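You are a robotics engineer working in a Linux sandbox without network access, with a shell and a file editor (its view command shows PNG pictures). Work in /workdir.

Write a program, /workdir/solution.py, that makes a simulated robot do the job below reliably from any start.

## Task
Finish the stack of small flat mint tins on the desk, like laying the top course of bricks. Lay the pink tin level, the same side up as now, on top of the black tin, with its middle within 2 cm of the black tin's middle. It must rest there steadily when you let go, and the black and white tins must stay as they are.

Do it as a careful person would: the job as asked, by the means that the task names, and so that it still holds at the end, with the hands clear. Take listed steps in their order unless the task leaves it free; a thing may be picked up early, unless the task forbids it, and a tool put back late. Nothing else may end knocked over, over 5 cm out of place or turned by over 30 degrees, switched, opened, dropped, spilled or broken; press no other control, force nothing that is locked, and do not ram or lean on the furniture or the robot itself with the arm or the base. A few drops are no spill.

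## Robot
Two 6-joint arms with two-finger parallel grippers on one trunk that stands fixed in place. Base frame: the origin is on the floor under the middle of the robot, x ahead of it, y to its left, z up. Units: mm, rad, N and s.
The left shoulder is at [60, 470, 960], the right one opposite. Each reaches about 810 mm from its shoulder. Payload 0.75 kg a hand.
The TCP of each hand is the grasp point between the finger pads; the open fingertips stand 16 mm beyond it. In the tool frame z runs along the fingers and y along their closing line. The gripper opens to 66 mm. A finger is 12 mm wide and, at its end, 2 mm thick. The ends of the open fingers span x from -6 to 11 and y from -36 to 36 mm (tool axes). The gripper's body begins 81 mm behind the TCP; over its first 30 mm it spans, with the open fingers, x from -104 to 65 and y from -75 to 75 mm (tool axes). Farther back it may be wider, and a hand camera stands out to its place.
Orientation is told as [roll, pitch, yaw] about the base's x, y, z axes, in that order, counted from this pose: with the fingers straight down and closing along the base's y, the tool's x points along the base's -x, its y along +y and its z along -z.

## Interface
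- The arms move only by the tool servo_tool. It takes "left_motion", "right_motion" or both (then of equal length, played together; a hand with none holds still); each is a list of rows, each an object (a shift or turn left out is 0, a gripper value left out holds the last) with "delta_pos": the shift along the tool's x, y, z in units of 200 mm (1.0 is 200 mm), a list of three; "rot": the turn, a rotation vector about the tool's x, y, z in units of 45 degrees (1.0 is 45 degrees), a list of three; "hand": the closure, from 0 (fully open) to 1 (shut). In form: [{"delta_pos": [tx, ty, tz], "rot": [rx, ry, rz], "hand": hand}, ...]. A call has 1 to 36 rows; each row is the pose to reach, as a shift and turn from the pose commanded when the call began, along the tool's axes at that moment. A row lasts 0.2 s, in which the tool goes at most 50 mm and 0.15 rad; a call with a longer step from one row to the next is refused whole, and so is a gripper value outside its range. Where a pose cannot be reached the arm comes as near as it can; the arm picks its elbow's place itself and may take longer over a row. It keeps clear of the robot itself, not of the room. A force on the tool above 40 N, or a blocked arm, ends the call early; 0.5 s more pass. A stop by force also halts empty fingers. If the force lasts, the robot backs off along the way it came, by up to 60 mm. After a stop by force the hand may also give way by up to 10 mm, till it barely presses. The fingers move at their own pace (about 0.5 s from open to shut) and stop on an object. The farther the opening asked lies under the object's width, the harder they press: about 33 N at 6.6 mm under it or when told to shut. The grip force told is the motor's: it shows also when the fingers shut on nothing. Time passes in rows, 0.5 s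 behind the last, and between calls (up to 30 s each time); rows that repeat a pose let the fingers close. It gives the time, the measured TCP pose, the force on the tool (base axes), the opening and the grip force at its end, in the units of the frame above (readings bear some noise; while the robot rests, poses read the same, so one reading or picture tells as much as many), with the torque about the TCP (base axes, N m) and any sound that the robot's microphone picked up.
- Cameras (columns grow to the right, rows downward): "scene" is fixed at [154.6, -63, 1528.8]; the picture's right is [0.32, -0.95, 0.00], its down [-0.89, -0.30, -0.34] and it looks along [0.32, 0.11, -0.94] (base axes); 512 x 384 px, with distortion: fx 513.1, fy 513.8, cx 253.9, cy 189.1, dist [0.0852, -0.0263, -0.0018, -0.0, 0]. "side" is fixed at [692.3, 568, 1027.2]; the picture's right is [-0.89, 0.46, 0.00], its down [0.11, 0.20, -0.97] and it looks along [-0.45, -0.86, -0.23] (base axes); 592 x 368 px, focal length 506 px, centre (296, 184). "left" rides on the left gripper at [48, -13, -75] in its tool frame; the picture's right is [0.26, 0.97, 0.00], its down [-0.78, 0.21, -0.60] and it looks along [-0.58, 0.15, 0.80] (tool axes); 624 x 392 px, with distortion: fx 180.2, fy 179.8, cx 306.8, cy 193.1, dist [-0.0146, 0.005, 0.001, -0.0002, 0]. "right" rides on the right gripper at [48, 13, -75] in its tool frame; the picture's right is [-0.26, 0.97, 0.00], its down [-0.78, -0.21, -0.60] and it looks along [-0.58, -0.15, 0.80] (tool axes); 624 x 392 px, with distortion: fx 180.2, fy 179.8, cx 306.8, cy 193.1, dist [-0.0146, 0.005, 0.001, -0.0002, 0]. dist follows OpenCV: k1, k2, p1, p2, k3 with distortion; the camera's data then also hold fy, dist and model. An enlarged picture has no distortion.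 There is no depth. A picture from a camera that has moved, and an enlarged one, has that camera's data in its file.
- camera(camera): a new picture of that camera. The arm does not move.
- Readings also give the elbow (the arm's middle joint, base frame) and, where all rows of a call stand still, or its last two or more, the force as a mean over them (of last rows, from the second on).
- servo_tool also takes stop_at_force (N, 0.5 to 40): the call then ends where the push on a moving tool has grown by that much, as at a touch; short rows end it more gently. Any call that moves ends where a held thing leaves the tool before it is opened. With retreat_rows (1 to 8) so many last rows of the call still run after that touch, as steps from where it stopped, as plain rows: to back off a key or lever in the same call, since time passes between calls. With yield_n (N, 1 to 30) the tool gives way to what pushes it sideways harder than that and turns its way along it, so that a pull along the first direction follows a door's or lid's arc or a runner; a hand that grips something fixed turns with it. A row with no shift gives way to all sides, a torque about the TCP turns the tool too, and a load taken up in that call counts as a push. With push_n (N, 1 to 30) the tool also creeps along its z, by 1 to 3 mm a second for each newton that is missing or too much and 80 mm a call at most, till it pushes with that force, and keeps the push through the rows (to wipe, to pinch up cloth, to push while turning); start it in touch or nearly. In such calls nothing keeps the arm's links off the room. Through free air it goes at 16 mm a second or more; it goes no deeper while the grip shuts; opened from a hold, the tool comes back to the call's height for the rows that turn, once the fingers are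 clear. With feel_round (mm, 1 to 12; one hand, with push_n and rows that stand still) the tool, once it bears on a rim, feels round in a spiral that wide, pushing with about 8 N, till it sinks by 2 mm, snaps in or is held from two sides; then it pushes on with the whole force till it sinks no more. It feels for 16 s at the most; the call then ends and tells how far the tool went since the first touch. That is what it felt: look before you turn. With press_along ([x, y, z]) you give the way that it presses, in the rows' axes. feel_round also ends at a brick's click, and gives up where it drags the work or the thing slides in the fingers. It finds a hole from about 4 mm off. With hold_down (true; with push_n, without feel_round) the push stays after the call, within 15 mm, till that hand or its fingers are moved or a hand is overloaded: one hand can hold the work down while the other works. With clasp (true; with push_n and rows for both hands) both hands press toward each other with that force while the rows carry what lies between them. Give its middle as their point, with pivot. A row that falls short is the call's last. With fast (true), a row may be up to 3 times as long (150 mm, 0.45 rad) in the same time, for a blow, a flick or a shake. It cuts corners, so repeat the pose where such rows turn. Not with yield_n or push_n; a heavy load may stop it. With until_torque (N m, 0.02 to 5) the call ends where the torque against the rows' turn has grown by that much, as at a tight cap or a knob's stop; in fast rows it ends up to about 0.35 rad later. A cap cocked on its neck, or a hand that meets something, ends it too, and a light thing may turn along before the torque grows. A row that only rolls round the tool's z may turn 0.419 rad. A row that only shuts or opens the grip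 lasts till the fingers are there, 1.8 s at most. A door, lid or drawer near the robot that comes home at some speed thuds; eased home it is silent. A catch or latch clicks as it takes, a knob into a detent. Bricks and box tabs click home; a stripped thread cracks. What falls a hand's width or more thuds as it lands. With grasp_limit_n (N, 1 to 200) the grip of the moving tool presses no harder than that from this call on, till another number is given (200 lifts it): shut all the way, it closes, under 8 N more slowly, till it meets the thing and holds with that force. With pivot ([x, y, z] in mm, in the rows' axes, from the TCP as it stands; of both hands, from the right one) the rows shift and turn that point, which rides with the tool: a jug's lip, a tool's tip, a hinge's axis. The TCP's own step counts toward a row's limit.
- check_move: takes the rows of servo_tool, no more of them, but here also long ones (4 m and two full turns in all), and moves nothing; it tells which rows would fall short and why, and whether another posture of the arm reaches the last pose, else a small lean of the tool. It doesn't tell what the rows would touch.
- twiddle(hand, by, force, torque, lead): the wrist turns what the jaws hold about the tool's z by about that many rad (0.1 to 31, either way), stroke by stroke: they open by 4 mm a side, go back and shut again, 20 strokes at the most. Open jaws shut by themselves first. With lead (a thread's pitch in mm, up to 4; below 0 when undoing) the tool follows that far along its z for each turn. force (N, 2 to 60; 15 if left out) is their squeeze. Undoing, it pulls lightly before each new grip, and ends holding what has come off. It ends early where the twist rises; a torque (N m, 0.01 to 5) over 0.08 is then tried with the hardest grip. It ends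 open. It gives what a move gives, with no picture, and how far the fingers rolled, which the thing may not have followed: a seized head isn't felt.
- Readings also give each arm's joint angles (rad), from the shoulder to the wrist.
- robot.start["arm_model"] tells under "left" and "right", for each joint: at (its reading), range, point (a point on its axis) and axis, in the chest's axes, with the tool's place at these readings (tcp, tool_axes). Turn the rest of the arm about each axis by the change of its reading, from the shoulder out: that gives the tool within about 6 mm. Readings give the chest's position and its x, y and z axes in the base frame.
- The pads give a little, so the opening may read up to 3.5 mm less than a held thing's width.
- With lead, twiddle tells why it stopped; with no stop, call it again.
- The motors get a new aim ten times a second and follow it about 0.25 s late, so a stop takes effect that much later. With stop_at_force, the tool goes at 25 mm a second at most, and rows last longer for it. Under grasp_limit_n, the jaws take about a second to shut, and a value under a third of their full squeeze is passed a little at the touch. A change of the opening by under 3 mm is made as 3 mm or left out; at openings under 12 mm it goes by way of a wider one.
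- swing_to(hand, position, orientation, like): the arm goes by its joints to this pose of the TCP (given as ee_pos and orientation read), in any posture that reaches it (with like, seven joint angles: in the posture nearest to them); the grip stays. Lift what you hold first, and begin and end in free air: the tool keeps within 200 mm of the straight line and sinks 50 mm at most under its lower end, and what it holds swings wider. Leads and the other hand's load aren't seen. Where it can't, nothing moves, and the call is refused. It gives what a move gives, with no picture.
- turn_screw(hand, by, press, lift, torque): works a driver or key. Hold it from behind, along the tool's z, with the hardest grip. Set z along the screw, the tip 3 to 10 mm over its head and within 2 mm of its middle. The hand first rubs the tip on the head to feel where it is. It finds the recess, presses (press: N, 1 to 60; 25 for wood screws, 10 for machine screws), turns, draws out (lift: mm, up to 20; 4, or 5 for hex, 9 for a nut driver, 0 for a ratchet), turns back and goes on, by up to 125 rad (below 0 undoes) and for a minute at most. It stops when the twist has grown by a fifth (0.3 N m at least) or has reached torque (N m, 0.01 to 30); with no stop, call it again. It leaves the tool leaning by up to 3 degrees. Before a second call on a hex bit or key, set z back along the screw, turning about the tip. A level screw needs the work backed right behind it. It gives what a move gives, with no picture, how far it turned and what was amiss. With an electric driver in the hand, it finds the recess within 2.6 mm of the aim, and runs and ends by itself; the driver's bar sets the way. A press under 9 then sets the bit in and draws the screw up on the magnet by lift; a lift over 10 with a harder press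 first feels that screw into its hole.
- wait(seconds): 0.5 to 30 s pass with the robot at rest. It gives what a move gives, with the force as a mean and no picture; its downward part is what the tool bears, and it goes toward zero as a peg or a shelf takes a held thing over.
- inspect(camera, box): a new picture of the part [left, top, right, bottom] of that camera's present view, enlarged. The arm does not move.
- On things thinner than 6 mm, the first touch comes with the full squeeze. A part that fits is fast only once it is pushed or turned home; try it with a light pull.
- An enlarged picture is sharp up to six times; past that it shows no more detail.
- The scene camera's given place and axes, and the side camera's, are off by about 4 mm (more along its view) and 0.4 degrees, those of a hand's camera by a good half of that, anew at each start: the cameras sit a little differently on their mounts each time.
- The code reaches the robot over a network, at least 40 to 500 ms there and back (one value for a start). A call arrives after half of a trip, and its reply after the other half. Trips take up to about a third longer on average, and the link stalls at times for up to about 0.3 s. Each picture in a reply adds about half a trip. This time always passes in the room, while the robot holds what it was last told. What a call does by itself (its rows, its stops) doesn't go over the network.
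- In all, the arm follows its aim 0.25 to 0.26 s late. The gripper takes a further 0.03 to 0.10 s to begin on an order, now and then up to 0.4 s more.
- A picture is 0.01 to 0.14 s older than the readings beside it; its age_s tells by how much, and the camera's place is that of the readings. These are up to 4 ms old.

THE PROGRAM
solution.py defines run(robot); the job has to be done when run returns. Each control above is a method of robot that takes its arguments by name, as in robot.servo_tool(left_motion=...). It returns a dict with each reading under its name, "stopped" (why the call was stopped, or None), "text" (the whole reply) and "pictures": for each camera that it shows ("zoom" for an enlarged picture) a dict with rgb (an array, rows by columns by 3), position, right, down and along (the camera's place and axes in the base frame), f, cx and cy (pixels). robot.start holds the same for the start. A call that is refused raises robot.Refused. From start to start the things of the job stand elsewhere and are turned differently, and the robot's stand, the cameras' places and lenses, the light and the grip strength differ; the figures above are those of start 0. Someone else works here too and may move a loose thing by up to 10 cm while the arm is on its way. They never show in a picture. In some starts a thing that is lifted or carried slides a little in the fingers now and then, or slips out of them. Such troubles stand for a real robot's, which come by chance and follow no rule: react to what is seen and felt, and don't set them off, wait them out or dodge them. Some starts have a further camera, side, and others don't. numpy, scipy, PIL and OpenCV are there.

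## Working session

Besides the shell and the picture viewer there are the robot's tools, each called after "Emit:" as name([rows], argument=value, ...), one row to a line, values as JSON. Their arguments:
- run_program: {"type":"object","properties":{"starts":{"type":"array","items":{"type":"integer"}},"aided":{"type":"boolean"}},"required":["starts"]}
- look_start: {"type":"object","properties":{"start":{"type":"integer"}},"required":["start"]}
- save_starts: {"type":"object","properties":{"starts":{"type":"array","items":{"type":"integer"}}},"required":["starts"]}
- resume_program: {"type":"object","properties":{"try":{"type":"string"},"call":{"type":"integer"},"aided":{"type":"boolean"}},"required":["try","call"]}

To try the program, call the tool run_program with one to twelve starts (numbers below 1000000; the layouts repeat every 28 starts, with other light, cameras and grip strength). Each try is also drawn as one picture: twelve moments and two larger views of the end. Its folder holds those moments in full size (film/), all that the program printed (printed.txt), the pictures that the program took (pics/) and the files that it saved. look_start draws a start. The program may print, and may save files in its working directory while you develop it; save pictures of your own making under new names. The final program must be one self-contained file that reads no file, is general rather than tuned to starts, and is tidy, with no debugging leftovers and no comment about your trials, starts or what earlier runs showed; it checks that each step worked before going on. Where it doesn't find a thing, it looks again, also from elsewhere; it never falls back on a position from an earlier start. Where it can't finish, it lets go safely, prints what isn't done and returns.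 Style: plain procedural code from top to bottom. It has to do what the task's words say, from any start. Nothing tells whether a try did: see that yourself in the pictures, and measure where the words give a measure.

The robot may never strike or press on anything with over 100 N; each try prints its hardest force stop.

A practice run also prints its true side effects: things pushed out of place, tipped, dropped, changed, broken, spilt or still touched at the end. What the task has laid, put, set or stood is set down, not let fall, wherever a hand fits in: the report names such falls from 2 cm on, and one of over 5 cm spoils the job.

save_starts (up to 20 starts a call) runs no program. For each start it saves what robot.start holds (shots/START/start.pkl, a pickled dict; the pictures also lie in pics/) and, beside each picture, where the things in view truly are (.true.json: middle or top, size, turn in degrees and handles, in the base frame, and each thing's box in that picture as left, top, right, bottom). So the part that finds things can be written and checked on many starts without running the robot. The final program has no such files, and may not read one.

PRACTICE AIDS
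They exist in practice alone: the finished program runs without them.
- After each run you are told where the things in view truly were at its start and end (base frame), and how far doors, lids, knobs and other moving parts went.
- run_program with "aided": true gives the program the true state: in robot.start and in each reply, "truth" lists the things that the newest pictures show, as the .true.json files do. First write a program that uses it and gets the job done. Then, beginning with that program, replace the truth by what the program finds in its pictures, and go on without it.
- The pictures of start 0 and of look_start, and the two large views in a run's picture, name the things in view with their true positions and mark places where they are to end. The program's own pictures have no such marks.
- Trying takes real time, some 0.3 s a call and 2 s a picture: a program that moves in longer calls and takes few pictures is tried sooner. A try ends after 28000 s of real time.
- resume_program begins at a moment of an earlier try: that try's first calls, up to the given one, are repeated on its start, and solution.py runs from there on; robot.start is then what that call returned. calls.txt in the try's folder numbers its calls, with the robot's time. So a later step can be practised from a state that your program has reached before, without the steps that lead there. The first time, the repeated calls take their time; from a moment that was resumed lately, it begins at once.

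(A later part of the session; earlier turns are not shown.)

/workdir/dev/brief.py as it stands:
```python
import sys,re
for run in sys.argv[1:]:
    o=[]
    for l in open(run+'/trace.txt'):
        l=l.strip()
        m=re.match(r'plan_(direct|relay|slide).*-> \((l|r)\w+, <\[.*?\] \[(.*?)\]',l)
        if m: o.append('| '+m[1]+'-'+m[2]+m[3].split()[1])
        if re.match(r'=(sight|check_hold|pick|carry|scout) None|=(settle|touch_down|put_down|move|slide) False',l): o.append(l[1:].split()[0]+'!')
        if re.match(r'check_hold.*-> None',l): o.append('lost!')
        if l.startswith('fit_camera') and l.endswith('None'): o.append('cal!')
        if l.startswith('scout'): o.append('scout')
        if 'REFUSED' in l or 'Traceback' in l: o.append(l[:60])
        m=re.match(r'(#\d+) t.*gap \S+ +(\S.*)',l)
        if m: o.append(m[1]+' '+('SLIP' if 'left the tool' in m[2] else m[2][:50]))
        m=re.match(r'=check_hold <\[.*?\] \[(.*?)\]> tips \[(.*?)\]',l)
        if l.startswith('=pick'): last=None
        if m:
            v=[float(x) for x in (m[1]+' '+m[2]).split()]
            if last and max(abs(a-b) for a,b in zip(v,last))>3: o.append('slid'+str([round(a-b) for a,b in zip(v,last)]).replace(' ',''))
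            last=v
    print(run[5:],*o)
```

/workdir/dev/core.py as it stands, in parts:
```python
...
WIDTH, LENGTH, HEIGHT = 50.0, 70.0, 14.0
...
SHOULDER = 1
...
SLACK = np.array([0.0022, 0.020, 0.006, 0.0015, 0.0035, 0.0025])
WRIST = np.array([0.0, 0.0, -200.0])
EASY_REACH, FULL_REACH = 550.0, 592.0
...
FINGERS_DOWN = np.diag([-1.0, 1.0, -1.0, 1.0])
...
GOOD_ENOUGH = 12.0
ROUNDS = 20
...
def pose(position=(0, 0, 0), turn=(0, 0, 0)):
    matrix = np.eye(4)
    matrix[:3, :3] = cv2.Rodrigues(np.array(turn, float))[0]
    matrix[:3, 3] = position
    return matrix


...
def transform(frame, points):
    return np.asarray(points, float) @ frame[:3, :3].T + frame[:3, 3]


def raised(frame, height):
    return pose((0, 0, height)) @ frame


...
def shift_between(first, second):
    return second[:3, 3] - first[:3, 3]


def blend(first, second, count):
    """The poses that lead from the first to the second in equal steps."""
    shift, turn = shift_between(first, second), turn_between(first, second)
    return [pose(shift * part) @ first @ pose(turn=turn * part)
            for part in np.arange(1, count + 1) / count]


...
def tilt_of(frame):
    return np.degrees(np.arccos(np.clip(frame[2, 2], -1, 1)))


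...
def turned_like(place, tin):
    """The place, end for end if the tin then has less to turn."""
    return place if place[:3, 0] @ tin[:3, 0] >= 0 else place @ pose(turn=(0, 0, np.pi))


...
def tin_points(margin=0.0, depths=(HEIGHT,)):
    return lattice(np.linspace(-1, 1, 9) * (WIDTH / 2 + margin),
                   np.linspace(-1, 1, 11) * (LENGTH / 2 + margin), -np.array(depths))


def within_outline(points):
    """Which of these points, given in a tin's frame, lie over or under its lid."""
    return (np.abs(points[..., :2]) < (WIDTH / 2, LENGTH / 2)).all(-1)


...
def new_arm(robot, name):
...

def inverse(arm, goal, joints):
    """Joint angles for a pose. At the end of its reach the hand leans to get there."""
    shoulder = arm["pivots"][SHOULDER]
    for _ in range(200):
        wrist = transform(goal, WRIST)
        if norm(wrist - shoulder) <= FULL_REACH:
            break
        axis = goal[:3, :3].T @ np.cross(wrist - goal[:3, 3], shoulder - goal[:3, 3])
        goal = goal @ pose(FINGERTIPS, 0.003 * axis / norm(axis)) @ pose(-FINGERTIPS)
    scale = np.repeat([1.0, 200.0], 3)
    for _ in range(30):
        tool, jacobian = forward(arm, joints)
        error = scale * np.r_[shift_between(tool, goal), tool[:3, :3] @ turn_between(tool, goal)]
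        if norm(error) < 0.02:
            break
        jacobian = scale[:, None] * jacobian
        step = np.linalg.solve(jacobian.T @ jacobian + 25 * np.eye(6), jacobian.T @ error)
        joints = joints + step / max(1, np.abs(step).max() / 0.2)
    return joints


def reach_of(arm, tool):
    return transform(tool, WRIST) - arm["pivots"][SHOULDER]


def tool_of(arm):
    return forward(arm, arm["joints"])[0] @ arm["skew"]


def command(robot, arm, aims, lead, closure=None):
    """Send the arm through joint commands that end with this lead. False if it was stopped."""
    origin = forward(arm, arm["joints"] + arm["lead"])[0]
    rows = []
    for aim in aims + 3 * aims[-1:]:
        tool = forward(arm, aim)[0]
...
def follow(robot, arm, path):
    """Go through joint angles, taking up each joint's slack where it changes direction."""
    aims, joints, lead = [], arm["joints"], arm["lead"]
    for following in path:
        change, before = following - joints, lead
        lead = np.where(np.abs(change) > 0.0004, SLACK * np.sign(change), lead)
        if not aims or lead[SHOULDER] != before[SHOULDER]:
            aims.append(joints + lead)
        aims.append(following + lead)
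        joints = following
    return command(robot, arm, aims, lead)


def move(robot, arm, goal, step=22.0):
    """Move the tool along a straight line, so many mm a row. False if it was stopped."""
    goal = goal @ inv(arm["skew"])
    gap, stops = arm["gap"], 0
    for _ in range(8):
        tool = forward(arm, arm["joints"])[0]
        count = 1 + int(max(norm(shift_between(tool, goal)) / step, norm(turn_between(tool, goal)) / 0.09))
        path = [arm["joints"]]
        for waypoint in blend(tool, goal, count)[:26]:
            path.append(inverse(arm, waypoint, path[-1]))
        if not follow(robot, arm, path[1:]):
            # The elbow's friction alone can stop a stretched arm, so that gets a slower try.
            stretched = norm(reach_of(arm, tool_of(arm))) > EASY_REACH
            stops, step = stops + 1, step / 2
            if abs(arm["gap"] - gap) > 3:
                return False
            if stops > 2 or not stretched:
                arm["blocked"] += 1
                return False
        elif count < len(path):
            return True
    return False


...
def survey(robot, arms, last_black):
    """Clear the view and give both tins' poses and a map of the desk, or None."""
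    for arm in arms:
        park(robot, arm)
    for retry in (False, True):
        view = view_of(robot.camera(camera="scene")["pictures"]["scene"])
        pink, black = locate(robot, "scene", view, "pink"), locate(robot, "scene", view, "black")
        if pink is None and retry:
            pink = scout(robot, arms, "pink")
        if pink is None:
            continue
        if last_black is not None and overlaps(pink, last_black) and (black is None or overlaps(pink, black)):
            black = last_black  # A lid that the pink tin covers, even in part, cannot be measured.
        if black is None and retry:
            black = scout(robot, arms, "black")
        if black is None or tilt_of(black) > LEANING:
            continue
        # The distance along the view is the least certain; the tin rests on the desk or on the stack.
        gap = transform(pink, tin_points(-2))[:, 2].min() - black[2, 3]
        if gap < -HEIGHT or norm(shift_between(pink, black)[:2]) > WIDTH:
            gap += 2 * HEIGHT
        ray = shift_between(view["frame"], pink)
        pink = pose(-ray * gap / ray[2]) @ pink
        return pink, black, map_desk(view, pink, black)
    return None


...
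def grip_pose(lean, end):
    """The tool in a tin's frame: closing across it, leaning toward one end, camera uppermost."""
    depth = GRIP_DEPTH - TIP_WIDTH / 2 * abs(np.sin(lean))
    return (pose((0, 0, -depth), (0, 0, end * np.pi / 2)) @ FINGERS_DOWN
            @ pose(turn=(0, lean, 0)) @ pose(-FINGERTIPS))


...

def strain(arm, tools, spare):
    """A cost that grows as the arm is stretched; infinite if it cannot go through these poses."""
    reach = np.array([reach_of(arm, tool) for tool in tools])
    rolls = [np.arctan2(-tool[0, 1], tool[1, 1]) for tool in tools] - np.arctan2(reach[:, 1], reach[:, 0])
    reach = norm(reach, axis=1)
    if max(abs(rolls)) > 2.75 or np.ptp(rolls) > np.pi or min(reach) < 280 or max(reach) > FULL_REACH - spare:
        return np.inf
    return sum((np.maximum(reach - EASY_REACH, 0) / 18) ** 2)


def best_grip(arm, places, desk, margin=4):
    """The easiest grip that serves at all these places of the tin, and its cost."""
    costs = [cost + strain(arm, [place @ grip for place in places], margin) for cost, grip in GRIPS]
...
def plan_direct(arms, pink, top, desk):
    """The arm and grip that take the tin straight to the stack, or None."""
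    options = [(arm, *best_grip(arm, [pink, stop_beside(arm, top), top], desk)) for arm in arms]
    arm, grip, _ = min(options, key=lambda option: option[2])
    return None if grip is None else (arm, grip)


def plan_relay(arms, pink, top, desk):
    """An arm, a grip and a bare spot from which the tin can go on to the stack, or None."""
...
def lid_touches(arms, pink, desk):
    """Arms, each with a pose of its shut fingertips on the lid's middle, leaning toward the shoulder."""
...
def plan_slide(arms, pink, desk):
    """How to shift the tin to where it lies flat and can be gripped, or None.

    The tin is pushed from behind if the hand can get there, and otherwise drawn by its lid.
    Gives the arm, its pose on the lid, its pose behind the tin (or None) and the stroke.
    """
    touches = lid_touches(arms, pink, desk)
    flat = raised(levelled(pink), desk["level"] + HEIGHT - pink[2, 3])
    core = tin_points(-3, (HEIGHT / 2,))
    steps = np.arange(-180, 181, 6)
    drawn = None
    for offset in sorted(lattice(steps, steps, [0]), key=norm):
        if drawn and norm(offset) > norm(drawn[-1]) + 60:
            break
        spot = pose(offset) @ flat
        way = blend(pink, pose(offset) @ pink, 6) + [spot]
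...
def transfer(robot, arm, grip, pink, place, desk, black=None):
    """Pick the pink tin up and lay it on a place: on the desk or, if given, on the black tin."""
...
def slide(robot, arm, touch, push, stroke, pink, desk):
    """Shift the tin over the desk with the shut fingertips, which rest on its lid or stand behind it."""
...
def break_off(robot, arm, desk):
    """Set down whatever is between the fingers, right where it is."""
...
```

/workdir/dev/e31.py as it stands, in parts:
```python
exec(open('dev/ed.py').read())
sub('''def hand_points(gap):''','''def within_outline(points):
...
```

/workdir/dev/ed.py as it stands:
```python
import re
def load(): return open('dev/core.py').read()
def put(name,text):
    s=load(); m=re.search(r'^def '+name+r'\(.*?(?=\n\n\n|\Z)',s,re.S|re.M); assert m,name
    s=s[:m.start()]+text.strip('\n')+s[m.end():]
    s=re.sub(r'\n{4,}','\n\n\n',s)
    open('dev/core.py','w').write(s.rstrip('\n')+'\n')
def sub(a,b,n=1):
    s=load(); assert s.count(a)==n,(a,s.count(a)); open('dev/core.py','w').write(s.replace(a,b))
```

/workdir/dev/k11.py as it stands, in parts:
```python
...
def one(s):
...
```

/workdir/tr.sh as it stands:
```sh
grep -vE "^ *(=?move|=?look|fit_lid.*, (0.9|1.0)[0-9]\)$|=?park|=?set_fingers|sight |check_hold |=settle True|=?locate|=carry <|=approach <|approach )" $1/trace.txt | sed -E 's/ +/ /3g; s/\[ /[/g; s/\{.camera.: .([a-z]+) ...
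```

Emit:
run_program(starts=[0,2,3,4,7,8], aided=true)

```text
start 0: the program ran to its end; ended at 207 s after 120 calls; force stops 0; side effects: none; picture: runs/020_start0/film.png
truly, at the start (base frame, mm): mint tin middle [454.0, 42.0, 732.0], turned 180.0 degrees; mint tin middle [480.0, -90.0, 746.0], turned 180.0 degrees; mint tin middle [480.0, -90.0, 732.0], turned 180.0 degrees; portable speaker volume dial middle [640.0, -19.0, 796.0], turned to 0.0 degrees (shut 0.0, open 180.0); computer mouse middle [680.0, 250.0, 746.0], turned -160.0 degrees; mouse mat middle [690.0, 220.0, 726.0], turned -176.0 degrees; portable speaker middle [680.0, -15.0, 754.0], turned -175.0 degrees; portable speaker power button middle [740.0, -10.0, 786.0], slid to -0.0 (shut 0.0, open 2.0)
truly, at the end (base frame, mm): mint tin middle [477.0, -96.0, 760.0], turned 180.0 degrees; mint tin middle [478.0, -93.0, 746.0], turned 180.0 degrees; bottle cap middle [490.0, 650.0, 876.0], turned 180.0 degrees; hair clip jaw middle [401.0, 610.0, 732.0], turned to -0.0 degrees (shut 0.0, open 30.0); hair clip middle [400.0, 610.0, 728.0], turned -150.0 degrees; drinking bottle middle [490.0, 650.0, 806.0], turned 180.0 degrees; takeaway cup middle [410.0, 770.0, 805.0], turned 180.0 degrees
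truly, parts that move: portable speaker volume dial turns from 0 (shut) to 180 (open) degrees: 0 at the start, 0 to 0 on the way, 0 at the end; portable speaker power button slides from 0 (shut) to 2 (open) mm: -0 at the start, -0 to -0 on the way, -0 at the end; hair clip jaw turns from 0 (shut) to 30 (open) degrees: -0 at the start, -0 to -0 on the way, -0 at the end; laptop lid turns from 0 (shut) to 115 (open) degrees: -0 at the start, -0 to -0 on the way, -0 at the end
dev drop 5 46 0
Done: the pink tin lies on the black tin.

start 2: the program ran to its end; ended at 628 s after 405 calls; force stops 0; side effects: none; picture: runs/020_start2/film.png
truly, at the start (base frame, mm): mint tin middle [431.0, 94.0, 732.0], turned 180.0 degrees; mint tin middle [530.0, -90.0, 746.0], turned 180.0 degrees; mint tin middle [530.0, -90.0, 732.0], turned 180.0 degrees; portable speaker volume dial middle [690.0, -19.0, 796.0], turned to 0.0 degrees (shut 0.0, open 180.0)
truly, at the end (base frame, mm): mint tin middle [542.0, -40.0, 750.0], turned -179.0 degrees; mint tin middle [529.0, -91.0, 746.0], turned -179.0 degrees; hair clip jaw middle [451.0, 610.0, 732.0], turned to -0.0 degrees (shut 0.0, open 30.0); hair clip middle [450.0, 610.0, 728.0], turned -150.0 degrees; drinking bottle middle [540.0, 650.0, 806.0], turned 180.0 degrees; cup lid middle [460.0, 770.0, 894.0], turned 180.0 degrees
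truly, parts that move: portable speaker volume dial turns from 0 (shut) to 180 (open) degrees: 0 at the start, 0 to 0 on the way, 0 at the end; hair clip jaw turns from 0 (shut) to 30 (open) degrees: -0 at the start, -0 to -0 on the way, -0 at the end; portable speaker power button slides from 0 (shut) to 2 (open) mm: -0 at the start, -0 to -0 on the way, -0 at the end
dev drop 6 41 0
Not done: the pink tin is 57 mm from its place on the black tin.

start 3: the program ran to its end; ended at 223 s after 116 calls; force stops 0; side effects: none; picture: runs/020_start3/film.png
truly, at the start (base frame, mm): mint tin middle [480.0, 97.0, 732.0], turned 180.0 degrees; mint tin middle [480.0, -90.0, 746.0], turned 180.0 degrees; mint tin middle [480.0, -90.0, 732.0], turned 180.0 degrees; portable speaker volume dial middle [640.0, -19.0, 796.0], turned to 0.0 degrees (shut 0.0, open 180.0); computer mouse middle [680.0, 250.0, 746.0], turned -160.0 degrees; mouse mat middle [690.0, 220.0, 726.0], turned -176.0 degrees; portable speaker middle [680.0, -15.0, 754.0], turned -175.0 degrees
truly, at the end (base frame, mm): mint tin middle [477.0, -93.0, 760.0], turned -180.0 degrees; mint tin middle [479.0, -91.0, 746.0], turned -180.0 degrees; bottle cap middle [490.0, 650.0, 876.0], turned 180.0 degrees; hair clip jaw middle [401.0, 610.0, 732.0], turned to -0.0 degrees (shut 0.0, open 30.0); hair clip middle [400.0, 610.0, 728.0], turned -150.0 degrees; drinking bottle middle [490.0, 650.0, 806.0], turned 180.0 degrees; takeaway cup middle [410.0, 770.0, 805.0], turned 180.0 degrees; mint tin middle [480.0, -90.0, 732.0], turned 180.0 degrees
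truly, parts that move: portable speaker volume dial turns from 0 (shut) to 180 (open) degrees: 0 at the start, 0 to 0 on the way, 0 at the end; hair clip jaw turns from 0 (shut) to 30 (open) degrees: -0 at the start, -0 to -0 on the way, -0 at the end; portable speaker power button slides from 0 (shut) to 2 (open) mm: -0 at the start, -0 to -0 on the way, -0 at the end
dev drop 6 49 0
Done: the pink tin lies on the black tin.

start 4: the program ran to its end; ended at 216 s after 122 calls; force stops 0; side effects: none; picture: runs/020_start4/film.png
truly, at the start (base frame, mm): mint tin middle [485.0, 129.0, 732.0], turned 180.0 degrees; mint tin middle [480.0, -90.0, 746.0], turned 180.0 degrees; mint tin middle [480.0, -90.0, 732.0], turned 180.0 degrees; computer mouse middle [680.0, 250.0, 746.0], turned -160.0 degrees; portable speaker volume dial middle [640.0, -19.0, 796.0], turned to 0.0 degrees (shut 0.0, open 180.0); mouse mat middle [690.0, 220.0, 726.0], turned -176.0 degrees; portable speaker middle [680.0, -15.0, 754.0], turned -175.0 degrees; portable speaker power button middle [740.0, -10.0, 786.0], slid to -0.0 (shut 0.0, open 2.0); laptop lid middle [736.0, 510.0, 859.0], turned to -0.0 degrees (shut 0.0, open 115.0); laptop middle [737.0, 510.0, 848.0], turned -90.0 degrees; laptop stand middle [729.0, 510.0, 789.0], turned -90.0 degrees; bottle cap middle [490.0, 650.0, 876.0], turned 180.0 degrees
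truly, at the end (base frame, mm): mint tin middle [480.0, -89.0, 760.0], turned -180.0 degrees; mint tin middle [480.0, -89.0, 746.0], turned 180.0 degrees; bottle cap middle [490.0, 650.0, 876.0], turned 180.0 degrees; hair clip jaw middle [401.0, 610.0, 732.0], turned to -0.0 degrees (shut 0.0, open 30.0); hair clip middle [400.0, 610.0, 728.0], turned -150.0 degrees; drinking bottle middle [490.0, 650.0, 806.0], turned 180.0 degrees; takeaway cup middle [410.0, 770.0, 805.0], turned 180.0 degrees; mint tin middle [480.0, -90.0, 732.0], turned 180.0 degrees
truly, parts that move: portable speaker volume dial turns from 0 (shut) to 180 (open) degrees: 0 at the start, 0 to 0 on the way, 0 at the end; portable speaker power button slides from 0 (shut) to 2 (open) mm: -0 at the start, -0 to -0 on the way, -0 at the end; laptop lid turns from 0 (shut) to 115 (open) degrees: -0 at the start, -0 to -0 on the way, -0 at the end; hair clip jaw turns from 0 (shut) to 30 (open) degrees: -0 at the start, -0 to -0 on the way, -0 at the end
dev drop 7 33 0
Done: the pink tin lies on the black tin.

start 7: the program ran to its end; ended at 317 s after 195 calls; force stops 0; side effects: none; picture: runs/020_start7/film.png
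truly, at the start (base frame, mm): mint tin middle [546.0, 137.0, 732.0], turned 180.0 degrees; mint tin middle [530.0, -90.0, 746.0], turned 180.0 degrees; mint tin middle [530.0, -90.0, 732.0], turned 180.0 degrees; portable speaker volume dial middle [690.0, -19.0, 796.0], turned to 0.0 degrees (shut 0.0, open 180.0); computer mouse middle [730.0, 250.0, 746.0], turned -160.0 degrees; mouse mat middle [740.0, 220.0, 726.0], turned -176.0 degrees; portable speaker middle [730.0, -15.0, 754.0], turned -175.0 degrees
truly, at the end (base frame, mm): mint tin middle [531.0, -94.0, 760.0], turned -180.0 degrees; mint tin middle [529.0, -94.0, 746.0], turned -180.0 degrees; hair clip jaw middle [451.0, 610.0, 732.0], turned to -0.0 degrees (shut 0.0, open 30.0); hair clip middle [450.0, 610.0, 728.0], turned -150.0 degrees; drinking bottle middle [540.0, 650.0, 806.0], turned 180.0 degrees; cup lid middle [460.0, 770.0, 894.0], turned 180.0 degrees
truly, parts that move: portable speaker volume dial turns from 0 (shut) to 180 (open) degrees: 0 at the start, 0 to 0 on the way, 0 at the end; hair clip jaw turns from 0 (shut) to 30 (open) degrees: -0 at the start, -0 to -0 on the way, -0 at the end; portable speaker power button slides from 0 (shut) to 2 (open) mm: -0 at the start, -0 to -0 on the way, -0 at the end; laptop lid turns from 0 (shut) to 115 (open) degrees: -0 at the start, -0 to -0 on the way, -0 at the end
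dev drop 8 44 0
Done: the pink tin lies on the black tin.

start 8: the program ran to its end; ended at 479 s after 264 calls; force stops 0; side effects: none; picture: runs/020_start8/film.png
truly, at the start (base frame, mm): mint tin middle [536.0, 39.0, 732.0], turned -180.0 degrees; mint tin middle [530.0, -90.0, 746.0], turned -180.0 degrees; mint tin middle [530.0, -90.0, 732.0], turned -180.0 degrees; portable speaker volume dial middle [690.0, -18.0, 796.0], turned to 0.0 degrees (shut 0.0, open 180.0); computer mouse middle [730.0, 250.0, 746.0], turned -160.0 degrees; mouse mat middle [740.0, 220.0, 726.0], turned -176.0 degrees; portable speaker middle [730.0, -15.0, 754.0], turned -175.0 degrees
truly, at the end (base frame, mm): mint tin middle [530.0, -91.0, 760.0], turned 179.0 degrees; mint tin middle [530.0, -90.0, 746.0], turned -180.0 degrees; bottle cap middle [540.0, 650.0, 876.0], turned 180.0 degrees; hair clip jaw middle [451.0, 610.0, 732.0], turned to -0.0 degrees (shut 0.0, open 30.0); hair clip middle [450.0, 610.0, 728.0], turned -150.0 degrees; drinking bottle middle [540.0, 650.0, 806.0], turned 180.0 degrees; cup lid middle [460.0, 770.0, 894.0], turned 180.0 degrees; takeaway cup middle [460.0, 770.0, 805.0], turned 180.0 degrees
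truly, parts that move: portable speaker volume dial turns from 0 (shut) to 180 (open) degrees: 0 at the start, 0 to 0 on the way, 0 at the end; hair clip jaw turns from 0 (shut) to 30 (open) degrees: -0 at the start, -0 to -0 on the way, -0 at the end; portable speaker power button slides from 0 (shut) to 2 (open) mm: -0 at the start, -0 to -0 on the way, -0 at the end
dev drop 9 52 0
Done: the pink tin lies on the black tin.
```

```bash
cd /workdir && python dev/brief.py runs/020_*; sh tr.sh runs/020_start2 200 | awk '/=transfer False/{f=1} f' | sed -n 7,75p
```

```text
020_start0 | direct-r30. | direct-r45. sight! sight! pick! | relay-l35. | direct-r20.
020_start2 | direct-r35. | relay-l-25. #REFUSED servo_tool the rows must be a list of 1 to 36 entri move! pick! | relay-l-25. pick! | relay-l-25. pick! | relay-l-25. sight! pick! | relay-l-25. sight! pick! | relay-l-25. pick! | relay-l-25. pick! | relay-l-25. pick! | relay-l-25. sight! pick! | relay-l-25. pick! | relay-l-25. pick! | relay-l-25. pick! | relay-l-25. pick! | relay-l-25. pick! | relay-l-25. pick! | relay-l-25. pick! | relay-l-25. pick! | relay-l-25. pick! | relay-l-25. pick!
020_start3 | relay-l15. sight! sight! pick! | relay-l15. | direct-r25. | direct-r45.
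020_start4 | relay-l20. sight! sight! pick! | relay-l20. | direct-r25. | direct-r25.
020_start7 | relay-l20. slid[0,-3,0,0,0,0] | direct-r35. sight! sight! pick! | relay-r15. | direct-r35. | relay-r65. | direct-r35.
020_start8 | relay-l30. | direct-r35. sight! sight! pick! | relay-l30. #71 SLIP move! settle! carry! | direct-r35. | relay-l20. pick! | relay-l20. pick! | relay-l20. pick! | relay-l20. pick! | relay-l20. | direct-r35.
    fit_lid {} pink <[540. -30. 751.] [0. 0. -174.]> True -> (<[537.2 -29.5 795.7] [-26.2 18.9 179.4]>, 0.83)
    fit_lid {} pink <[540. -30. 751.] [0. 0. 180.]> True -> (<[537.3 -29.4 794.3] [-26. 19. 179.5]>, 0.83)
    fit_lid {} pink <[540. -30. 751.] [0. -28.6 -174. ]> True -> (<[538.8 -26.8 766.1] [11.4 -12.7 -177.1]>, 0.80)
    fit_lid {} pink <[540. -30. 751.] [0. 28.6 -174. ]> True -> (<[537.2 -29.5 795.1] [-26.1 19. 179.5]>, 0.83)
    #31 inspect scene [([542.0, -40.0, 750.0], -179.0), ([529.0, -91.0, 746.0], -179.0)]
=survey (<[540.9 -29.7 743.8] [33.8 -0.7 -179.3]>, <[529.1 -84.3 741.5] [0. 0. 179.9]>, {})
plan_direct (left, right) <[540.9 -29.7 743.8] [33.8 -0.7 -179.3]> <[529.1 -84.3 755.5] [0. 0. 179.9]> {} -> None [0.0s]
plan_relay (left, right) <[540.9 -29.7 743.8] [33.8 -0.7 -179.3]> <[529.1 -84.3 755.5] [0. 0. 179.9]> {} -> (left, <[-0. -4.5 8.1] [0. -25. 90.]>, <[457.1 11.7 727.5] [0. 0. 179.9]>) [0.2s]
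transfer  left <[-0. -4.5 8.1] [0. -25. 90.]> <[540.9 -29.7 743.8] [33.8 -0.7 -179.3]> <[457.1 11.7 727.5] [0. 0. 179.9]> {}
  plan_route <[540.9 -29.7 743.8] [33.8 -0.7 -179.3]> <[457.1 11.7 751.5] [0. 0. 179.9]> <[-0. -4.5 8.1] [0. -25. 90.]> {} -> (<[540.9 -29.7 760.8] [33.8 -0.7 -179.3]>, <[520. 11.7 760.8] [33.8 -0.7 -
  pick  left <[540.9 -29.7 743.8] [33.8 -0.7 -179.3]> <[-0. -4.5 8.1] [0. -25. 90.]> {}
      calibrate  left {}
          #32 t59.6 l rows 25 at [536.9, 94.3, 772.8] [1.7 34.1 91.1] F [-19.8, 11.8, 6.3] gap 66.0/0.1 
        #33 inspect left [([542.0, -40.0, 750.0], -179.0), ([529.0, -91.0, 746.0], -179.0)]
        fit_camera_mount {} 66.00 -> <[50.1 -11.3 -75.4] [-36.4 -0.1 75.2]>
      =calibrate None
        #REFUSED servo_tool the rows must be a list of 1 to 36 entries
    =approach None
  =pick None
=transfer False
survey  (left, right) <[529.1 -84.3 741.5] [0. 0. 179.9]>
      #35 t63.0 l rows 13 at [536.9, 94.6, 878.6] [2.2 33.9 91.3] F [-2.8, 2.7, -8.1] gap 66.0/0.1 
      #36 t68.2 l rows 23 at [298.5, 399.1, 1006.2] [-1.3 -1.7 0.2] F [11.8, -5.2, 2.7] gap 66.0/0.1 
  #37 camera scene [([542.0, -40.0, 750.0], -179.0), ([529.0, -91.0, 746.0], -179.0)]
    #38 inspect scene [([542.0, -40.0, 750.0], -179.0), ([529.0, -91.0, 746.0], -179.0)]
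    fit_lid {} pink <[540. -30. 751.] [0. 0. -174.]> True -> (<[537. -29.7 797.6] [-26.7 20. 179.4]>, 0.83)
    fit_lid {} pink <[540. -30. 751.] [0. 0. 180.]> True -> (<[537. -29.7 797.4] [-26.6 20.1 179.3]>, 0.83)
    fit_lid {} pink <[540. -30. 751.] [0. -28.6 -174. ]> True -> (<[538.1 -28.7 786. ] [-24.7 15.2 -180. ]>, 0.83)
    fit_lid {} pink <[540. -30. 751.] [0. 28.6 -174. ]> True -> (<[537. -29.7 798.2] [-26.8 19.9 179.3]>, 0.83)
    #39 inspect scene [([542.0, -40.0, 750.0], -179.0), ([529.0, -91.0, 746.0], -179.0)]
=survey (<[540.9 -29.7 743.8] [33.9 -0.7 -179.3]>, <[529.1 -84.3 741.5] [0. 0. 179.9]>, {})
plan_direct (left, right) <[540.9 -29.7 743.8] [33.9 -0.7 -179.3]> <[529.1 -84.3 755.5] [0. 0. 179.9]> {} -> None [0.0s]
plan_relay (left, right) <[540.9 -29.7 743.8] [33.9 -0.7 -179.3]> <[529.1 -84.3 755.5] [0. 0. 179.9]> {} -> (left, <[-0. -4.5 8.1] [0. -25. 90.]>, <[457.1 11.7 727.5] [0. 0. 179.9]>) [0.2s]
transfer  left <[-0. -4.5 8.1] [0. -25. 90.]> <[540.9 -29.7 743.8] [33.9 -0.7 -179.3]> <[457.1 11.7 727.5] [0. 0. 179.9]> {}
  plan_route <[540.9 -29.7 743.8] [33.9 -0.7 -179.3]> <[457.1 11.7 751.5] [0. 0. 179.9]> <[-0. -4.5 8.1] [0. -25. 90.]> {} -> (<[540.9 -29.7 760.8] [33.9 -0.7 -179.3]>, <[520. 11.7 760.8] [33.9 -0.7 -
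  pick  left <[540.9 -29.7 743.8] [33.9 -0.7 -179.3]> <[-0. -4.5 8.1] [0. -25. 90.]> {}
      calibrate  left {} -> None
        #40 t77.1 l rows 27 at [537.7, -17.4, 866.8] [-3.5 -57.2 -86.6] F [-26.9, 17.6, 3.0] gap 66.0/0.0 
        #41 t79.3 l rows 8 at [540.7, -24.0, 823.3] [-0.7 -58.6 -88.8] F [-24.9, 17.6, 7.8] gap 66.0/0.0 
          #42 inspect left [([542.0, -40.0, 750.0], -179.0), ([529.0, -91.0, 746.0], -179.0)]
          fit_lid {} pink <[64.9 0.5 46.1] [24.8 -0.2 89.8]> True -> (<[65.2 -3.9 51.9] [18.4 33.6 87.3]>, 0.00)
          fit_lid {} pink <[46.8 0.5 54.5] [53.5 -0.2 89.8]> True -> (<[40.4 -4.8 67.2] [51.3 -1.5 93.4]>, -0.11)
          fit_lid {} pink <[46.8 0.5 54.5] [-3.8 -0.2 89.8]> True -> (<[46.5 0.2 59.2] [17.1 5.2 90.6]>, 0.67)
          fit_lid {} pink <[46.8 0.5 54.5] [27.8 -25.9 76.8]> True -> (<[46.6 0.6 54.7] [20.6 2. 91.5]>, 0.80)
          fit_lid {} pink <[46.8 0.5 54.5] [27.8 25.6 102.7]> True -> (<[46.5 -0.6 61.2] [15. 10.5 89.5]>, 0.56)
      =sight <[538.4 -42.5 756. ] [33.9 -0.7 -179.3]> skew [1.6 1.6 -1.8] tips [-1.5 26.1 50.5]
        #43 t82.2 l rows 7 at [536.9, -34.4, 795.6] [3.2 -60.8 -91.6] F [-19.8, 14.8, 7.7] gap 66.0/0.2 
          #44 inspect left [([542.0, -40.0, 750.0], -179.0), ([529.0, -91.0, 746.0], -179.0)]
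      =sight <[538.4 -40.3 758.5] [33.9 -0.7 -179.3]> skew [1. 1.9 -1.8] tips [2. 21.1 18.5]
      #45 t84.3 l rows 7 at [538.6, -31.3, 784.6] [3.2 -60.5 -92.2] F [-18.7, 11.6, 7.5] gap 66.0/0.1 
        #46 inspect left [([542.0, -40.0, 750.0], -179.0), ([529.0, -91.0, 746.0], -179.0)]
    =sight <[538.3 -40.1 758.1] [33.9 -0.7 -179.3]> skew [1.1 1.2 -1.6] tips [0.5 12.6 10.7]
      #47 t85.5 l rows 9 at [539.3, -31.4, 784.4] [3.1 -60.6 -92. ] F [-26.7, 16.8, 9.0] gap 66.0/0.0 
        #48 inspect left [([542.0, -40.0, 750.0], -179.0), ([529.0, -91.0, 746.0], -179.0)]
    =sight <[538.5 -40. 758.2] [33.9 -0.7 -179.3]> skew [0.9 1.4 -1.5] tips [-0.2 12.2 10.8]
      #49 t86.8 l rows 9 at [539.6, -30.6, 781.8] [3.9 -60.6 -92.9] F [10.5, -6.8, -0.4] gap 66.0/0.1 
        #50 inspect left [([542.0, -40.0, 750.0], -179.0), ([529.0, -91.0, 746.0], -179.0)]
    =sight <[539.2 -40.1 758.5] [33.9 -0.7 -179.3]> skew [1.2 1.5 -1.4] tips [-0.6 9.8 9.4]
      #51 t88.2 l rows 8 at [538.4, -30.0, 777.5] [3.8 -60.6 -92.5] F [11.6, -6.0, 0.1] gap 66.0/0.1 
        #52 inspect left [([542.0, -40.0, 750.0], -179.0), ([529.0, -91.0, 746.0], -179.0)]
    =sight <[539. -40.6 758.6] [33.9 -0.7 -179.3]> skew [1. 1.4 -1.3] tips [0.7 6.6 6. ]
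      #53 t89.5 l rows 7 at [536.5, -30.3, 776.0] [3. -60.7 -91.7] F [9.4, -5.0, 1.1] gap 66.0/0.0 
        #54 inspect left [([542.0, -40.0, 750.0], -179.0), ([529.0, -91.0, 746.0], -179.0)]
    =sight <[538.8 -41.1 758.9] [33.9 -0.7 -179.3]> skew [1.4 1.5 -1.2] tips [2. 6. 4.7]
  =pick None
=transfer False
survey  (left, right) <[529.1 -84.3 741.5] [0. 0. 179.9]>
      #55 t92.9 l rows 13 at [533.6, -29.1, 872.5] [1.4 -60. -90.3] F [-2.3, 1.9, -7.3] gap 66.0/0.0 
      #56 t98.9 l rows 27 at [299.3, 400.0, 1004.2] [-0.3 -3.2 -0.8] F [12.9, -4.2, 2.7] gap 66.0/0.1 
```

```bash
cd /workdir && python - <<'EOF'
import pickle
L=pickle.load(open('runs/020_start2/log.pkl','rb'))
for n in (46,48):
    print(L[n][0], L[n][2]['stopped']); print(L[n][2]['text'][:1100])
print(L[0][2]['arm_model']['left']['range'])
EOF
sh tr.sh runs/020_start8 200 | grep -v fit_lid | awk '/transfer  left <\[0. -7.8/{f++} f==1' | head -40
```

```text
servo_tool None
clock: 85.5
left_ee_pos: [539.3, -31.4, 784.4]
left_orientation: [0.054, -1.058, -1.606]
left_force: [-26.7, 16.8, 9.0]
left_wrist_torque: [-0.05, -0.18, 0.4]
left_finger_gap: 66.0
left_grasp_force: 0.0
left_joint angles: [0.604, 1.229, 0.0, 0.761, 1.243, 0.84, -1.723]
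left_elbow: [309.1, 297.9, 1004.2]
left hand out of reach, approached as far as the arm can: row 2 (row 2: joint 2 at its end (1 is at the shoulder); short by 6.0 mm and 0.0 rad)
right_ee_pos: [298.1, -398.3, 1006.3]
right_orientation: [0.019, -0.049, 0.049]
right_force: [11.3, 4.4, 2.9]
right_wrist_torque: [0.15, -0.34, -0.03]
right_finger_gap: 65.8
right_grasp_force: 0.0
right_joint angles: [0.288, -0.382, 0.0, 2.136, 0.007, 1.335, 0.236]
right_elbow: [5.8, -486.1, 1261.0]
left joints allow a turn about the tool's z of: [1.222, -4.712]
chest position: [0.1, -0.2, 960.0]
chest axes: [[1.0, 0.0, 0.0], [0.0, 1.0, 0.0], [0.0, 0.0, 1.0]]
servo_tool None
clock: 86.8
left_ee_pos: [539.6, -30.6, 781.8]
left_orientation: [0.068, -1.058, -1.622]
left_force: [10.5, -6.8, -0.4]
left_wrist_torque: [0.02, 0.15, -0.39]
left_finger_gap: 66.0
left_grasp_force: 0.1
left_joint angles: [0.602, 1.232, 0.0, 0.764, 1.251, 0.836, -1.742]
left_elbow: [309.1, 297.9, 1004.2]
left hand out of reach, approached as far as the arm can: row 3 (row 3: joint 2 at its end (1 is at the shoulder); short by 5.0 mm and 0.0 rad)
right_ee_pos: [298.1, -398.3, 1006.2]
right_orientation: [0.019, -0.049, 0.049]
right_force: [11.4, 5.1, 2.8]
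right_wrist_torque: [0.14, -0.32, -0.08]
right_finger_gap: 65.8
right_grasp_force: 0.1
right_joint angles: [0.288, -0.382, 0.0, 2.136, 0.007, 1.335, 0.236]
right_elbow: [5.8, -486.1, 1261.0]
left joints allow a turn about the tool's z of: [1.222, -4.712]
chest position: [0.1, -0.2, 960.0]
chest axes: [[1.0, 0.0, 0.0], [0.0, 1.0, 0.0], [0.0, 0.0, 1.0]]
[[-3.05433, 3.05433], [-1.81514, 1.22173], [0.0, 0.0], [0.03491, 3.10669], [-3.05433, 3.05433], [-1.8326, 2.19911], [-3.05433, 3.05433]]
transfer  left <[0. -7.8 6.1] [0. 20. -90.]> <[535.8 -19.5 755.5] [27.3 -0.8 179.9]> <[451.3 13. 741.6] [0. 0. 179.9]> {}
  plan_route <[535.8 -19.5 755.5] [27.3 -0.8 179.9]> <[451.3 13. 765.6] [0. 0. 179.9]> <[0. -7.8 6.1] [0. 20. -90.]> {} -> (<[535.8 -19.5 772.5] [27.3 -0.8 179.9]>, <[514.7 13. 772.5] [27.3 -0.8 179.9
  pick  left <[535.8 -19.5 755.5] [27.3 -0.8 179.9]> <[0. -7.8 6.1] [0. 20. -90.]> {}
      calibrate  left {} -> None
        #102 t201.5 l rows 27 at [535.8, -6.6, 877.6] [10.6 46.2 103.2] F [-25.4, 18.3, 1.9] gap 66.1/0.0 
        #103 t203.9 l rows 8 at [536.0, -11.2, 834.1] [9.2 47.5 102.3] F [7.6, -5.3, 4.6] gap 66.1/0.0 
          #104 inspect left [([542.0, -30.0, 747.0], -180.0), ([530.0, -90.0, 746.0], -180.0)]
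      =sight <[546.6 -24.3 758. ] [27.3 -0.8 179.9]> skew [0.3 -1.5 7.7] tips [11.7 30.4 59.2]
        #105 t206.8 l rows 8 at [548.3, -14.1, 794.1] [9. 48.6 102.4] F [-1.7, 2.1, 4.3] gap 66.1/0.0 
          #106 inspect left [([542.0, -30.0, 747.0], -180.0), ([530.0, -90.0, 746.0], -180.0)]
      =sight <[546.2 -23.9 758.7] [27.3 -0.8 179.9]> skew [-0.3 -1.7 7.3] tips [-1.9 15.3 21.6]
      #107 t209.4 l rows 7 at [547.2, -13.2, 786.6] [8.7 48.5 102. ] F [-3.9, 2.2, 3.8] gap 66.1/0.1 
        #108 inspect left [([542.0, -30.0, 747.0], -180.0), ([530.0, -90.0, 746.0], -180.0)]
    =sight <[546.3 -24.3 758.8] [27.3 -0.8 179.9]> skew [-0.6 -1.2 7.3] tips [-0.7 10.8 15.8]
      #109 t211.1 l rows 10 at [545.5, -14.2, 784.4] [8.9 48.4 101.9] F [-23.6, 15.7, 5.9] gap 66.1/0.0 
        #110 inspect left [([542.0, -30.0, 747.0], -180.0), ([530.0, -90.0, 746.0], -180.0)]
    =sight <[546.4 -24.3 758.5] [27.3 -0.8 179.9]> skew [-0.3 -1.3 7.4] tips [1.4 10.6 13.1]
      #111 t213.0 l rows 9 at [543.3, -13.8, 780.9] [8.6 48.4 101.1] F [10.6, -5.5, 2.1] gap 66.1/0.1 
        #112 inspect left [([542.0, -30.0, 747.0], -180.0), ([530.0, -90.0, 746.0], -180.0)]
    =sight <[546.3 -24. 758.7] [27.3 -0.8 179.9]> skew [-1.1 -1.7 7. ] tips [3.4 8.7 10.2]
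      #113 t215.0 l rows 9 at [543.9, -13.9, 775.3] [8.1 48.4 100.9] F [8.0, -4.3, 1.2] gap 66.1/0.0 
        #114 inspect left [([542.0, -30.0, 747.0], -180.0), ([530.0, -90.0, 746.0], -180.0)]
    =sight <[546.5 -24.8 761.8] [27.3 -0.8 179.9]> skew [-1.2 -1.8 6.9] tips [3.4 4.3 2.6]
      #115 t217.1 l rows 7 at [544.8, -13.4, 769.5] [7.5 48.5 101.2] F [10.7, -6.6, 1.6] gap 66.1/0.1 
        #116 inspect left [([542.0, -30.0, 747.0], -180.0), ([530.0, -90.0, 746.0], -180.0)]
    =sight <[546. -24.7 759.4] [27.3 -0.8 179.9]> skew [-1.6 -2. 7.1] tips [2. 3.3 0.2]
  =pick None
=transfer False
survey  (left, right) <[523.3 -83. 755.6] [0. 0. 179.9]>
      #117 t221.2 l rows 14 at [540.5, -12.6, 875.4] [8.4 48.2 102. ] F [-4.6, 2.6, -9.0] gap 66.1/0.0 
      #118 t227.4 l rows 27 at [298.5, 400.9, 1005.5] [-3.4 0.6 7.1] F [11.8, -4.1, 1.6] gap 66.1/0.1 
  #119 camera scene [([542.0, -30.0, 747.0], -180.0), ([530.0, -90.0, 746.0], -180.0)]
    #120 inspect scene [([542.0, -30.0, 747.0], -180.0), ([530.0, -90.0, 746.0], -180.0)]
    #121 inspect scene [([542.0, -30.0, 747.0], -180.0), ([530.0, -90.0, 746.0], -180.0)]
=survey (<[535.8 -19.4 755.5] [27.2 -0.8 179.9]>, <[523.3 -83. 755.6] [0. 0. 179.9]>, {})
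plan_direct (left, right) <[535.8 -19.4 755.5] [27.2 -0.8 179.9]> <[523.3 -83. 769.6] [0. 0. 179.9]> {} -> None [0.0s]
plan_relay (left, right) <[535.8 -19.4 755.5] [27.2 -0.8 179.9]> <[523.3 -83. 769.6] [0. 0. 179.9]> {} -> (left, <[0. -7.8 6.1] [0. 20. -90.]>, <[451.3 13. 741.6] [0. 0. 179.9]>) [0.2s]
```

```bash
cd /workdir && export OMP_NUM_THREADS=1 && cat > dev/e32.py <<'EOF'
exec(open('dev/ed.py').read())
sub('''def reach_of(arm, tool):
    return transform(tool, WRIST) - arm["pivots"][SHOULDER]


''','')
sub('''def inverse(arm, goal, joints):
    """Joint angles for a pose. At the end of its reach the hand leans to get there."""
    shoulder = arm["pivots"][SHOULDER]
    for _ in range(200):
        wrist = transform(goal, WRIST)
        if norm(wrist - shoulder) <= FULL_REACH:
            break
        axis = goal[:3, :3].T @ np.cross(wrist - goal[:3, 3], shoulder - goal[:3, 3])
''','''def reach_of(arm, tool):
    """How far the arm is stretched. A low wrist counts for more, as the shoulder nears its stop."""
    wrist = transform(tool, WRIST) - arm["pivots"][SHOULDER]
    return norm(wrist) + 0.35 * max(-48 - wrist[2], 0)


def inverse(arm, goal, joints):
    """Joint angles for a pose. At the end of its reach the hand leans to get there."""
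    for _ in range(100):
        if reach_of(arm, goal) <= FULL_REACH:
            break
        axis = np.cross(WRIST, transform(inv(goal), arm["pivots"][SHOULDER]))
''')
sub('stretched = norm(reach_of(arm, tool_of(arm))) > EASY_REACH','stretched = reach_of(arm, tool_of(arm)) > EASY_REACH')
put('strain','''
def strain(arm, tools, spare):
    """A cost that grows as the arm is stretched; infinite if it cannot go through these poses."""
    reach = np.array([reach_of(arm, tool) for tool in tools])
    if min(reach) < 280 or max(reach) > FULL_REACH - spare:
        return np.inf
    x, y, _ = np.transpose([transform(tool, WRIST) - arm["pivots"][SHOULDER] for tool in tools])
    rolls = [np.arctan2(-tool[0, 1], tool[1, 1]) for tool in tools] - np.arctan2(y, x)
    if max(abs(rolls)) > 2.75 or np.ptp(rolls) > np.pi or max(tilt_of(tool @ FINGERS_DOWN) for tool in tools) > 46:
        return np.inf
    return sum((np.maximum(reach - EASY_REACH, 0) / 18) ** 2)
'''.replace('''    if max(abs(rolls)) > 2.75 or np.ptp(rolls) > np.pi or max(tilt_of(tool @ FINGERS_DOWN) for tool in tools) > 46:''','''    lean = max(tilt_of(tool @ FINGERS_DOWN) for tool in tools)
    if max(abs(rolls)) > 2.75 or np.ptp(rolls) > np.pi or lean > 46:'''))
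sub('''    for following in path:
        change, before''','''    for index, following in enumerate(path):
        change, before''')
sub('''        if not aims or lead[SHOULDER] != before[SHOULDER]:
''','''        if not aims or lead[SHOULDER] != before[SHOULDER] and len(aims) - index < SPARE_ROWS:
''')
sub('blend(tool, goal, count)[:26]','blend(tool, goal, count)[:PATH_ROWS]')
sub('''WRIST = np''','''PATH_ROWS, SPARE_ROWS = 26, 7  # of one call: for the way itself, and for taking up slack
WRIST = np''')
put('advance','''
def advance(robot, arms, pink, black, top, desk, stuck):
    """Try the next step toward the stack; False if there is none. If gripping is stuck, slide the tin."""
    way_out = plan_slide(arms, pink, desk) if stuck else None
    if not way_out and (plan := plan_direct(arms, pink, top, desk)):
        arm, grip = plan
        worked = transfer(robot, arm, grip, pink, top, desk, black)
    elif not way_out and (plan := plan_relay(arms, pink, top, desk)):
        arm, grip, spot = plan
        worked = transfer(robot, arm, grip, pink, spot, desk)
    elif plan := way_out or plan_slide(arms, pink, desk):
        arm, touch, push, stroke = plan
        worked = slide(robot, arm, touch, push, stroke, pink, desk)
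    else:
        return False
    if not worked:
        break_off(robot, arm, desk)
    return True
''')
EOF
python dev/e32.py && sed -n '/^def run/,$p' dev/core.py && python - <<'EOF'
import sys,pickle,numpy as np
sys.path.insert(0,'dev'); import core as C
class R: pass
r=R(); r.start=pickle.load(open('runs/020_start2/log.pkl','rb'))[0][2]
arm=C.new_arm(r,'left')
for lean in (15,25,35,40,45,50):
  for z in (732,760):
    x=400
    while True:
        t=C.pose((x,60,z+7))@C.grip_pose(np.radians(lean),1)
        if C.reach_of(arm,t)>591: break
        x+=1
    print(lean,z,x,C.inverse(arm,t,C.inverse(arm,t,arm['joints'])).round(3))
EOF
```

```text
def run(robot):
    """Look at the desk and take one step, until the pictures show the pink tin on the black one."""
    arms = [new_arm(robot, "left"), new_arm(robot, "right")]
    black = None
    for rounds_left in range(ROUNDS, -1, -1):
        found = survey(robot, arms, black)
        if found is None:
            print("Not done: the lids of the pink and the black tin were not both found.")
            return
        pink, black, desk = found
        top = turned_like(raised(black, HEIGHT), pink)
        distance = norm(shift_between(pink, top))
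        if distance < GOOD_ENOUGH and tilt_of(pink) < 5:
            print("Done: the pink tin lies on the black tin.")
            return
        blocked = sum(arm["blocked"] for arm in arms) > 2
        if blocked or not rounds_left or not advance(robot, arms, pink, black, top, desk):
            break
    print(f"Not done: the pink tin is {distance:.0f} mm from its place on the black tin.")
15 732 535 [0.637 1.194 0.637 0.229 1.162 2.131]
15 760 536 [0.636 1.15  0.631 0.225 1.212 2.143]
25 732 559 [0.565 1.217 0.63  0.416 1.087 1.978]
25 760 560 [0.564 1.169 0.631 0.407 1.13  1.998]
35 732 575 [0.504 1.238 0.651 0.629 1.025 1.802]
35 760 578 [0.502 1.196 0.639 0.611 1.07  1.836]
40 732 577 [0.48  1.229 0.708 0.753 0.987 1.69 ]
40 760 586 [0.473 1.22  0.628 0.718 1.057 1.754]
45 732 578 [0.458 1.228 0.755 0.882 0.965 1.574]
45 760 592 [0.448 1.242 0.626 0.828 1.048 1.669]
50 732 576 [0.44  1.223 0.815 1.02  0.951 1.446]
50 760 591 [0.429 1.231 0.697 0.958 1.02  1.55 ]
```

```bash
cd /workdir && export OMP_NUM_THREADS=1 && cat > dev/k13.py <<'EOF'
import pickle,sys,glob,re,numpy as np
for run in sys.argv[1:]:
    L=pickle.load(open(run+'/log.pkl','rb')); out=[]; mx={'left':0,'right':0}
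    for n,(name,k,r) in enumerate(L):
        if name!='servo_tool': continue
        for h in mx: mx[h]=max(mx[h],r[h+'_joint angles'][1])
        for l in r['text'].splitlines():
            if 'out of reach' in l:
                h=l.split()[0]; m=re.search(r'\(row (\d+): (.*?)[;(].*short by ([\d.]+)',l)
                out.append(f"#{n}{h[0]} row{m[1]}/{len(k[h+'_motion'])} {m[2].strip()} {m[3]} gap{r[h+'_finger_gap']:.0f} q2={r[h+'_joint angles'][1]}")
    print(run[5:],mx,*out[:6],sep=' | ')
EOF
timeout 500 python dev/k13.py runs/013_* runs/016_* runs/019_*
```

```text
013_start113 | {'left': 0, 'right': 1.037}
013_start44 | {'left': 0.998, 'right': 0.981}
013_start45 | {'left': 1.056, 'right': 1.061}
013_start50 | {'left': 0, 'right': 1.148}
013_start55 | {'left': 0.963, 'right': 0.956}
013_start61 | {'left': 1.042, 'right': 1.019}
013_start62 | {'left': 0, 'right': 1.038}
013_start66 | {'left': 0, 'right': 1.031}
013_start67 | {'left': 1.141, 'right': 1.07}
013_start85 | {'left': 0, 'right': 1.077}
013_start89 | {'left': 1.147, 'right': 1.028}
013_start95 | {'left': 1.22, 'right': 1.07}
016_start117 | {'left': 1.04, 'right': 1.033}
016_start123 | {'left': 1.014, 'right': 1.073}
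016_start141 | {'left': 0.553, 'right': 1.178}
016_start145 | {'left': 1.18, 'right': 1.049}
016_start169 | {'left': 0, 'right': 1.159}
016_start173 | {'left': 1.145, 'right': 1.068}
016_start49 | {'left': 1.044, 'right': 1.016}
016_start51 | {'left': 0, 'right': 1.133}
016_start54 | {'left': 1.058, 'right': 1.04}
016_start64 | {'left': 1.117, 'right': 1.056}
016_start68 | {'left': 1.058, 'right': 0.92}
016_start73 | {'left': 1.04, 'right': 1.059}
019_start0 | {'left': 0, 'right': 1.075}
019_start2 | {'left': 1.227, 'right': 1.183}
019_start3 | {'left': 0.958, 'right': 1.147}
019_start4 | {'left': 1.068, 'right': 1.08}
019_start7 | {'left': 1.229, 'right': 1.077} | #75l row2/5 joint 2 at its end 5.0 gap66 q2=1.229 | #79l row2/5 joint 2 at its end 5.0 gap66 q2=1.229
019_start8 | {'left': 1.201, 'right': 1.096}
```

```bash
cd /workdir && export OMP_NUM_THREADS=1 && cat > dev/e33.py <<'EOF'
exec(open('dev/ed.py').read())
sub('0.35 * max(-48 - wrist[2], 0)','0.3 * max(-42 - wrist[2], 0)')
sub('''    touches = lid_touches(arms, pink, desk)
    flat =''','''    if lowest_of(pink) > desk["level"] + HEIGHT:
        return None  # It lies on the stack and would fall.
    touches = lid_touches(arms, pink, desk)
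    flat =''')
sub('''gap = transform(pink, tin_points(-2))[:, 2].min() - black[2, 3]''','gap = lowest_of(pink) - black[2, 3]')
sub('''def within_outline(points):''','''def lowest_of(tin):
    return transform(tin, tin_points(-2))[:, 2].min()


def within_outline(points):''')
put('run','''
def run(robot):
    """Look at the desk and take one step, until the pictures show the pink tin on the black one."""
    arms = [new_arm(robot, "left"), new_arm(robot, "right")]
    black, last_pink, idle_rounds = None, np.eye(4), 0
    for rounds_left in range(ROUNDS, -1, -1):
        found = survey(robot, arms, black)
        if found is None:
            print("Not done: the lids of the pink and the black tin were not both found.")
            return
        pink, black, desk = found
        top = turned_like(raised(black, HEIGHT), pink)
        distance = norm(shift_between(pink, top))
        if distance < GOOD_ENOUGH and tilt_of(pink) < 5:
            print("Done: the pink tin lies on the black tin.")
            return
        if not rounds_left or sum(arm["blocked"] for arm in arms) > 2:
            break
        idle_rounds = idle_rounds + 1 if norm(shift_between(last_pink, pink)) < 3 else 0
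        last_pink = pink
        if not advance(robot, arms, pink, black, top, desk, stuck=idle_rounds % 3 == 2):
            break
    print(f"Not done: the pink tin is {distance:.0f} mm from its place on the black tin.")
''')
EOF
python dev/e33.py && awk 'length>110' dev/core.py; timeout 560 python dev/k11.py | grep -v '\.\.\.\.\.\.\.\.\.\.\.\.\.\.\.\.\.\.\.\.\.\.\.\.\.\.\.\.\.\.\.\.\.\.\.\.\.\.\.\.'
```

```text
0 480.0 (454.0, 42.0) .......................................p
1 480.0 (545.0, -66.0) ...............................dpppppppp d[631. -92.]
5 530.0 (602.0, 166.0) ....................................dppp d[633.  81.]
6 530.0 (441.0, -20.0) .................................ppppppp
7 530.0 (546.0, 137.0) .....................................ppp
8 530.0 (536.0, 39.0) ...............................ddppppppp d[584. -12.] d[582.   1.]
11 530.0 (589.0, 141.0) ................................dppppppp d[634.  76.]
12 480.0 (541.0, 29.0) ..........................ddddpppppppppp d[630.  67.] d[622.  59.] d[635.  50.] d[621.  69.]
14 530.0 (477.0, 34.0) ..................................pppppp
15 530.0 (537.0, 143.0) .....................................ppp
17 530.0 (550.0, 112.0) ..................................dppppp d[629.  68.]
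23 480.0 (499.0, 10.0) .................................ppppppp
24 530.0 (547.0, 131.0) ..................................pppppp
25 530.0 (517.0, 107.0) ......................................pp
26 530.0 (534.0, 82.0) ..................................pppppp
27 480.0 (534.0, 152.0) ......................................pp
{'.': 0.917, 'p': 0.074, 'd': 0.009, 'X': 0.0}
```

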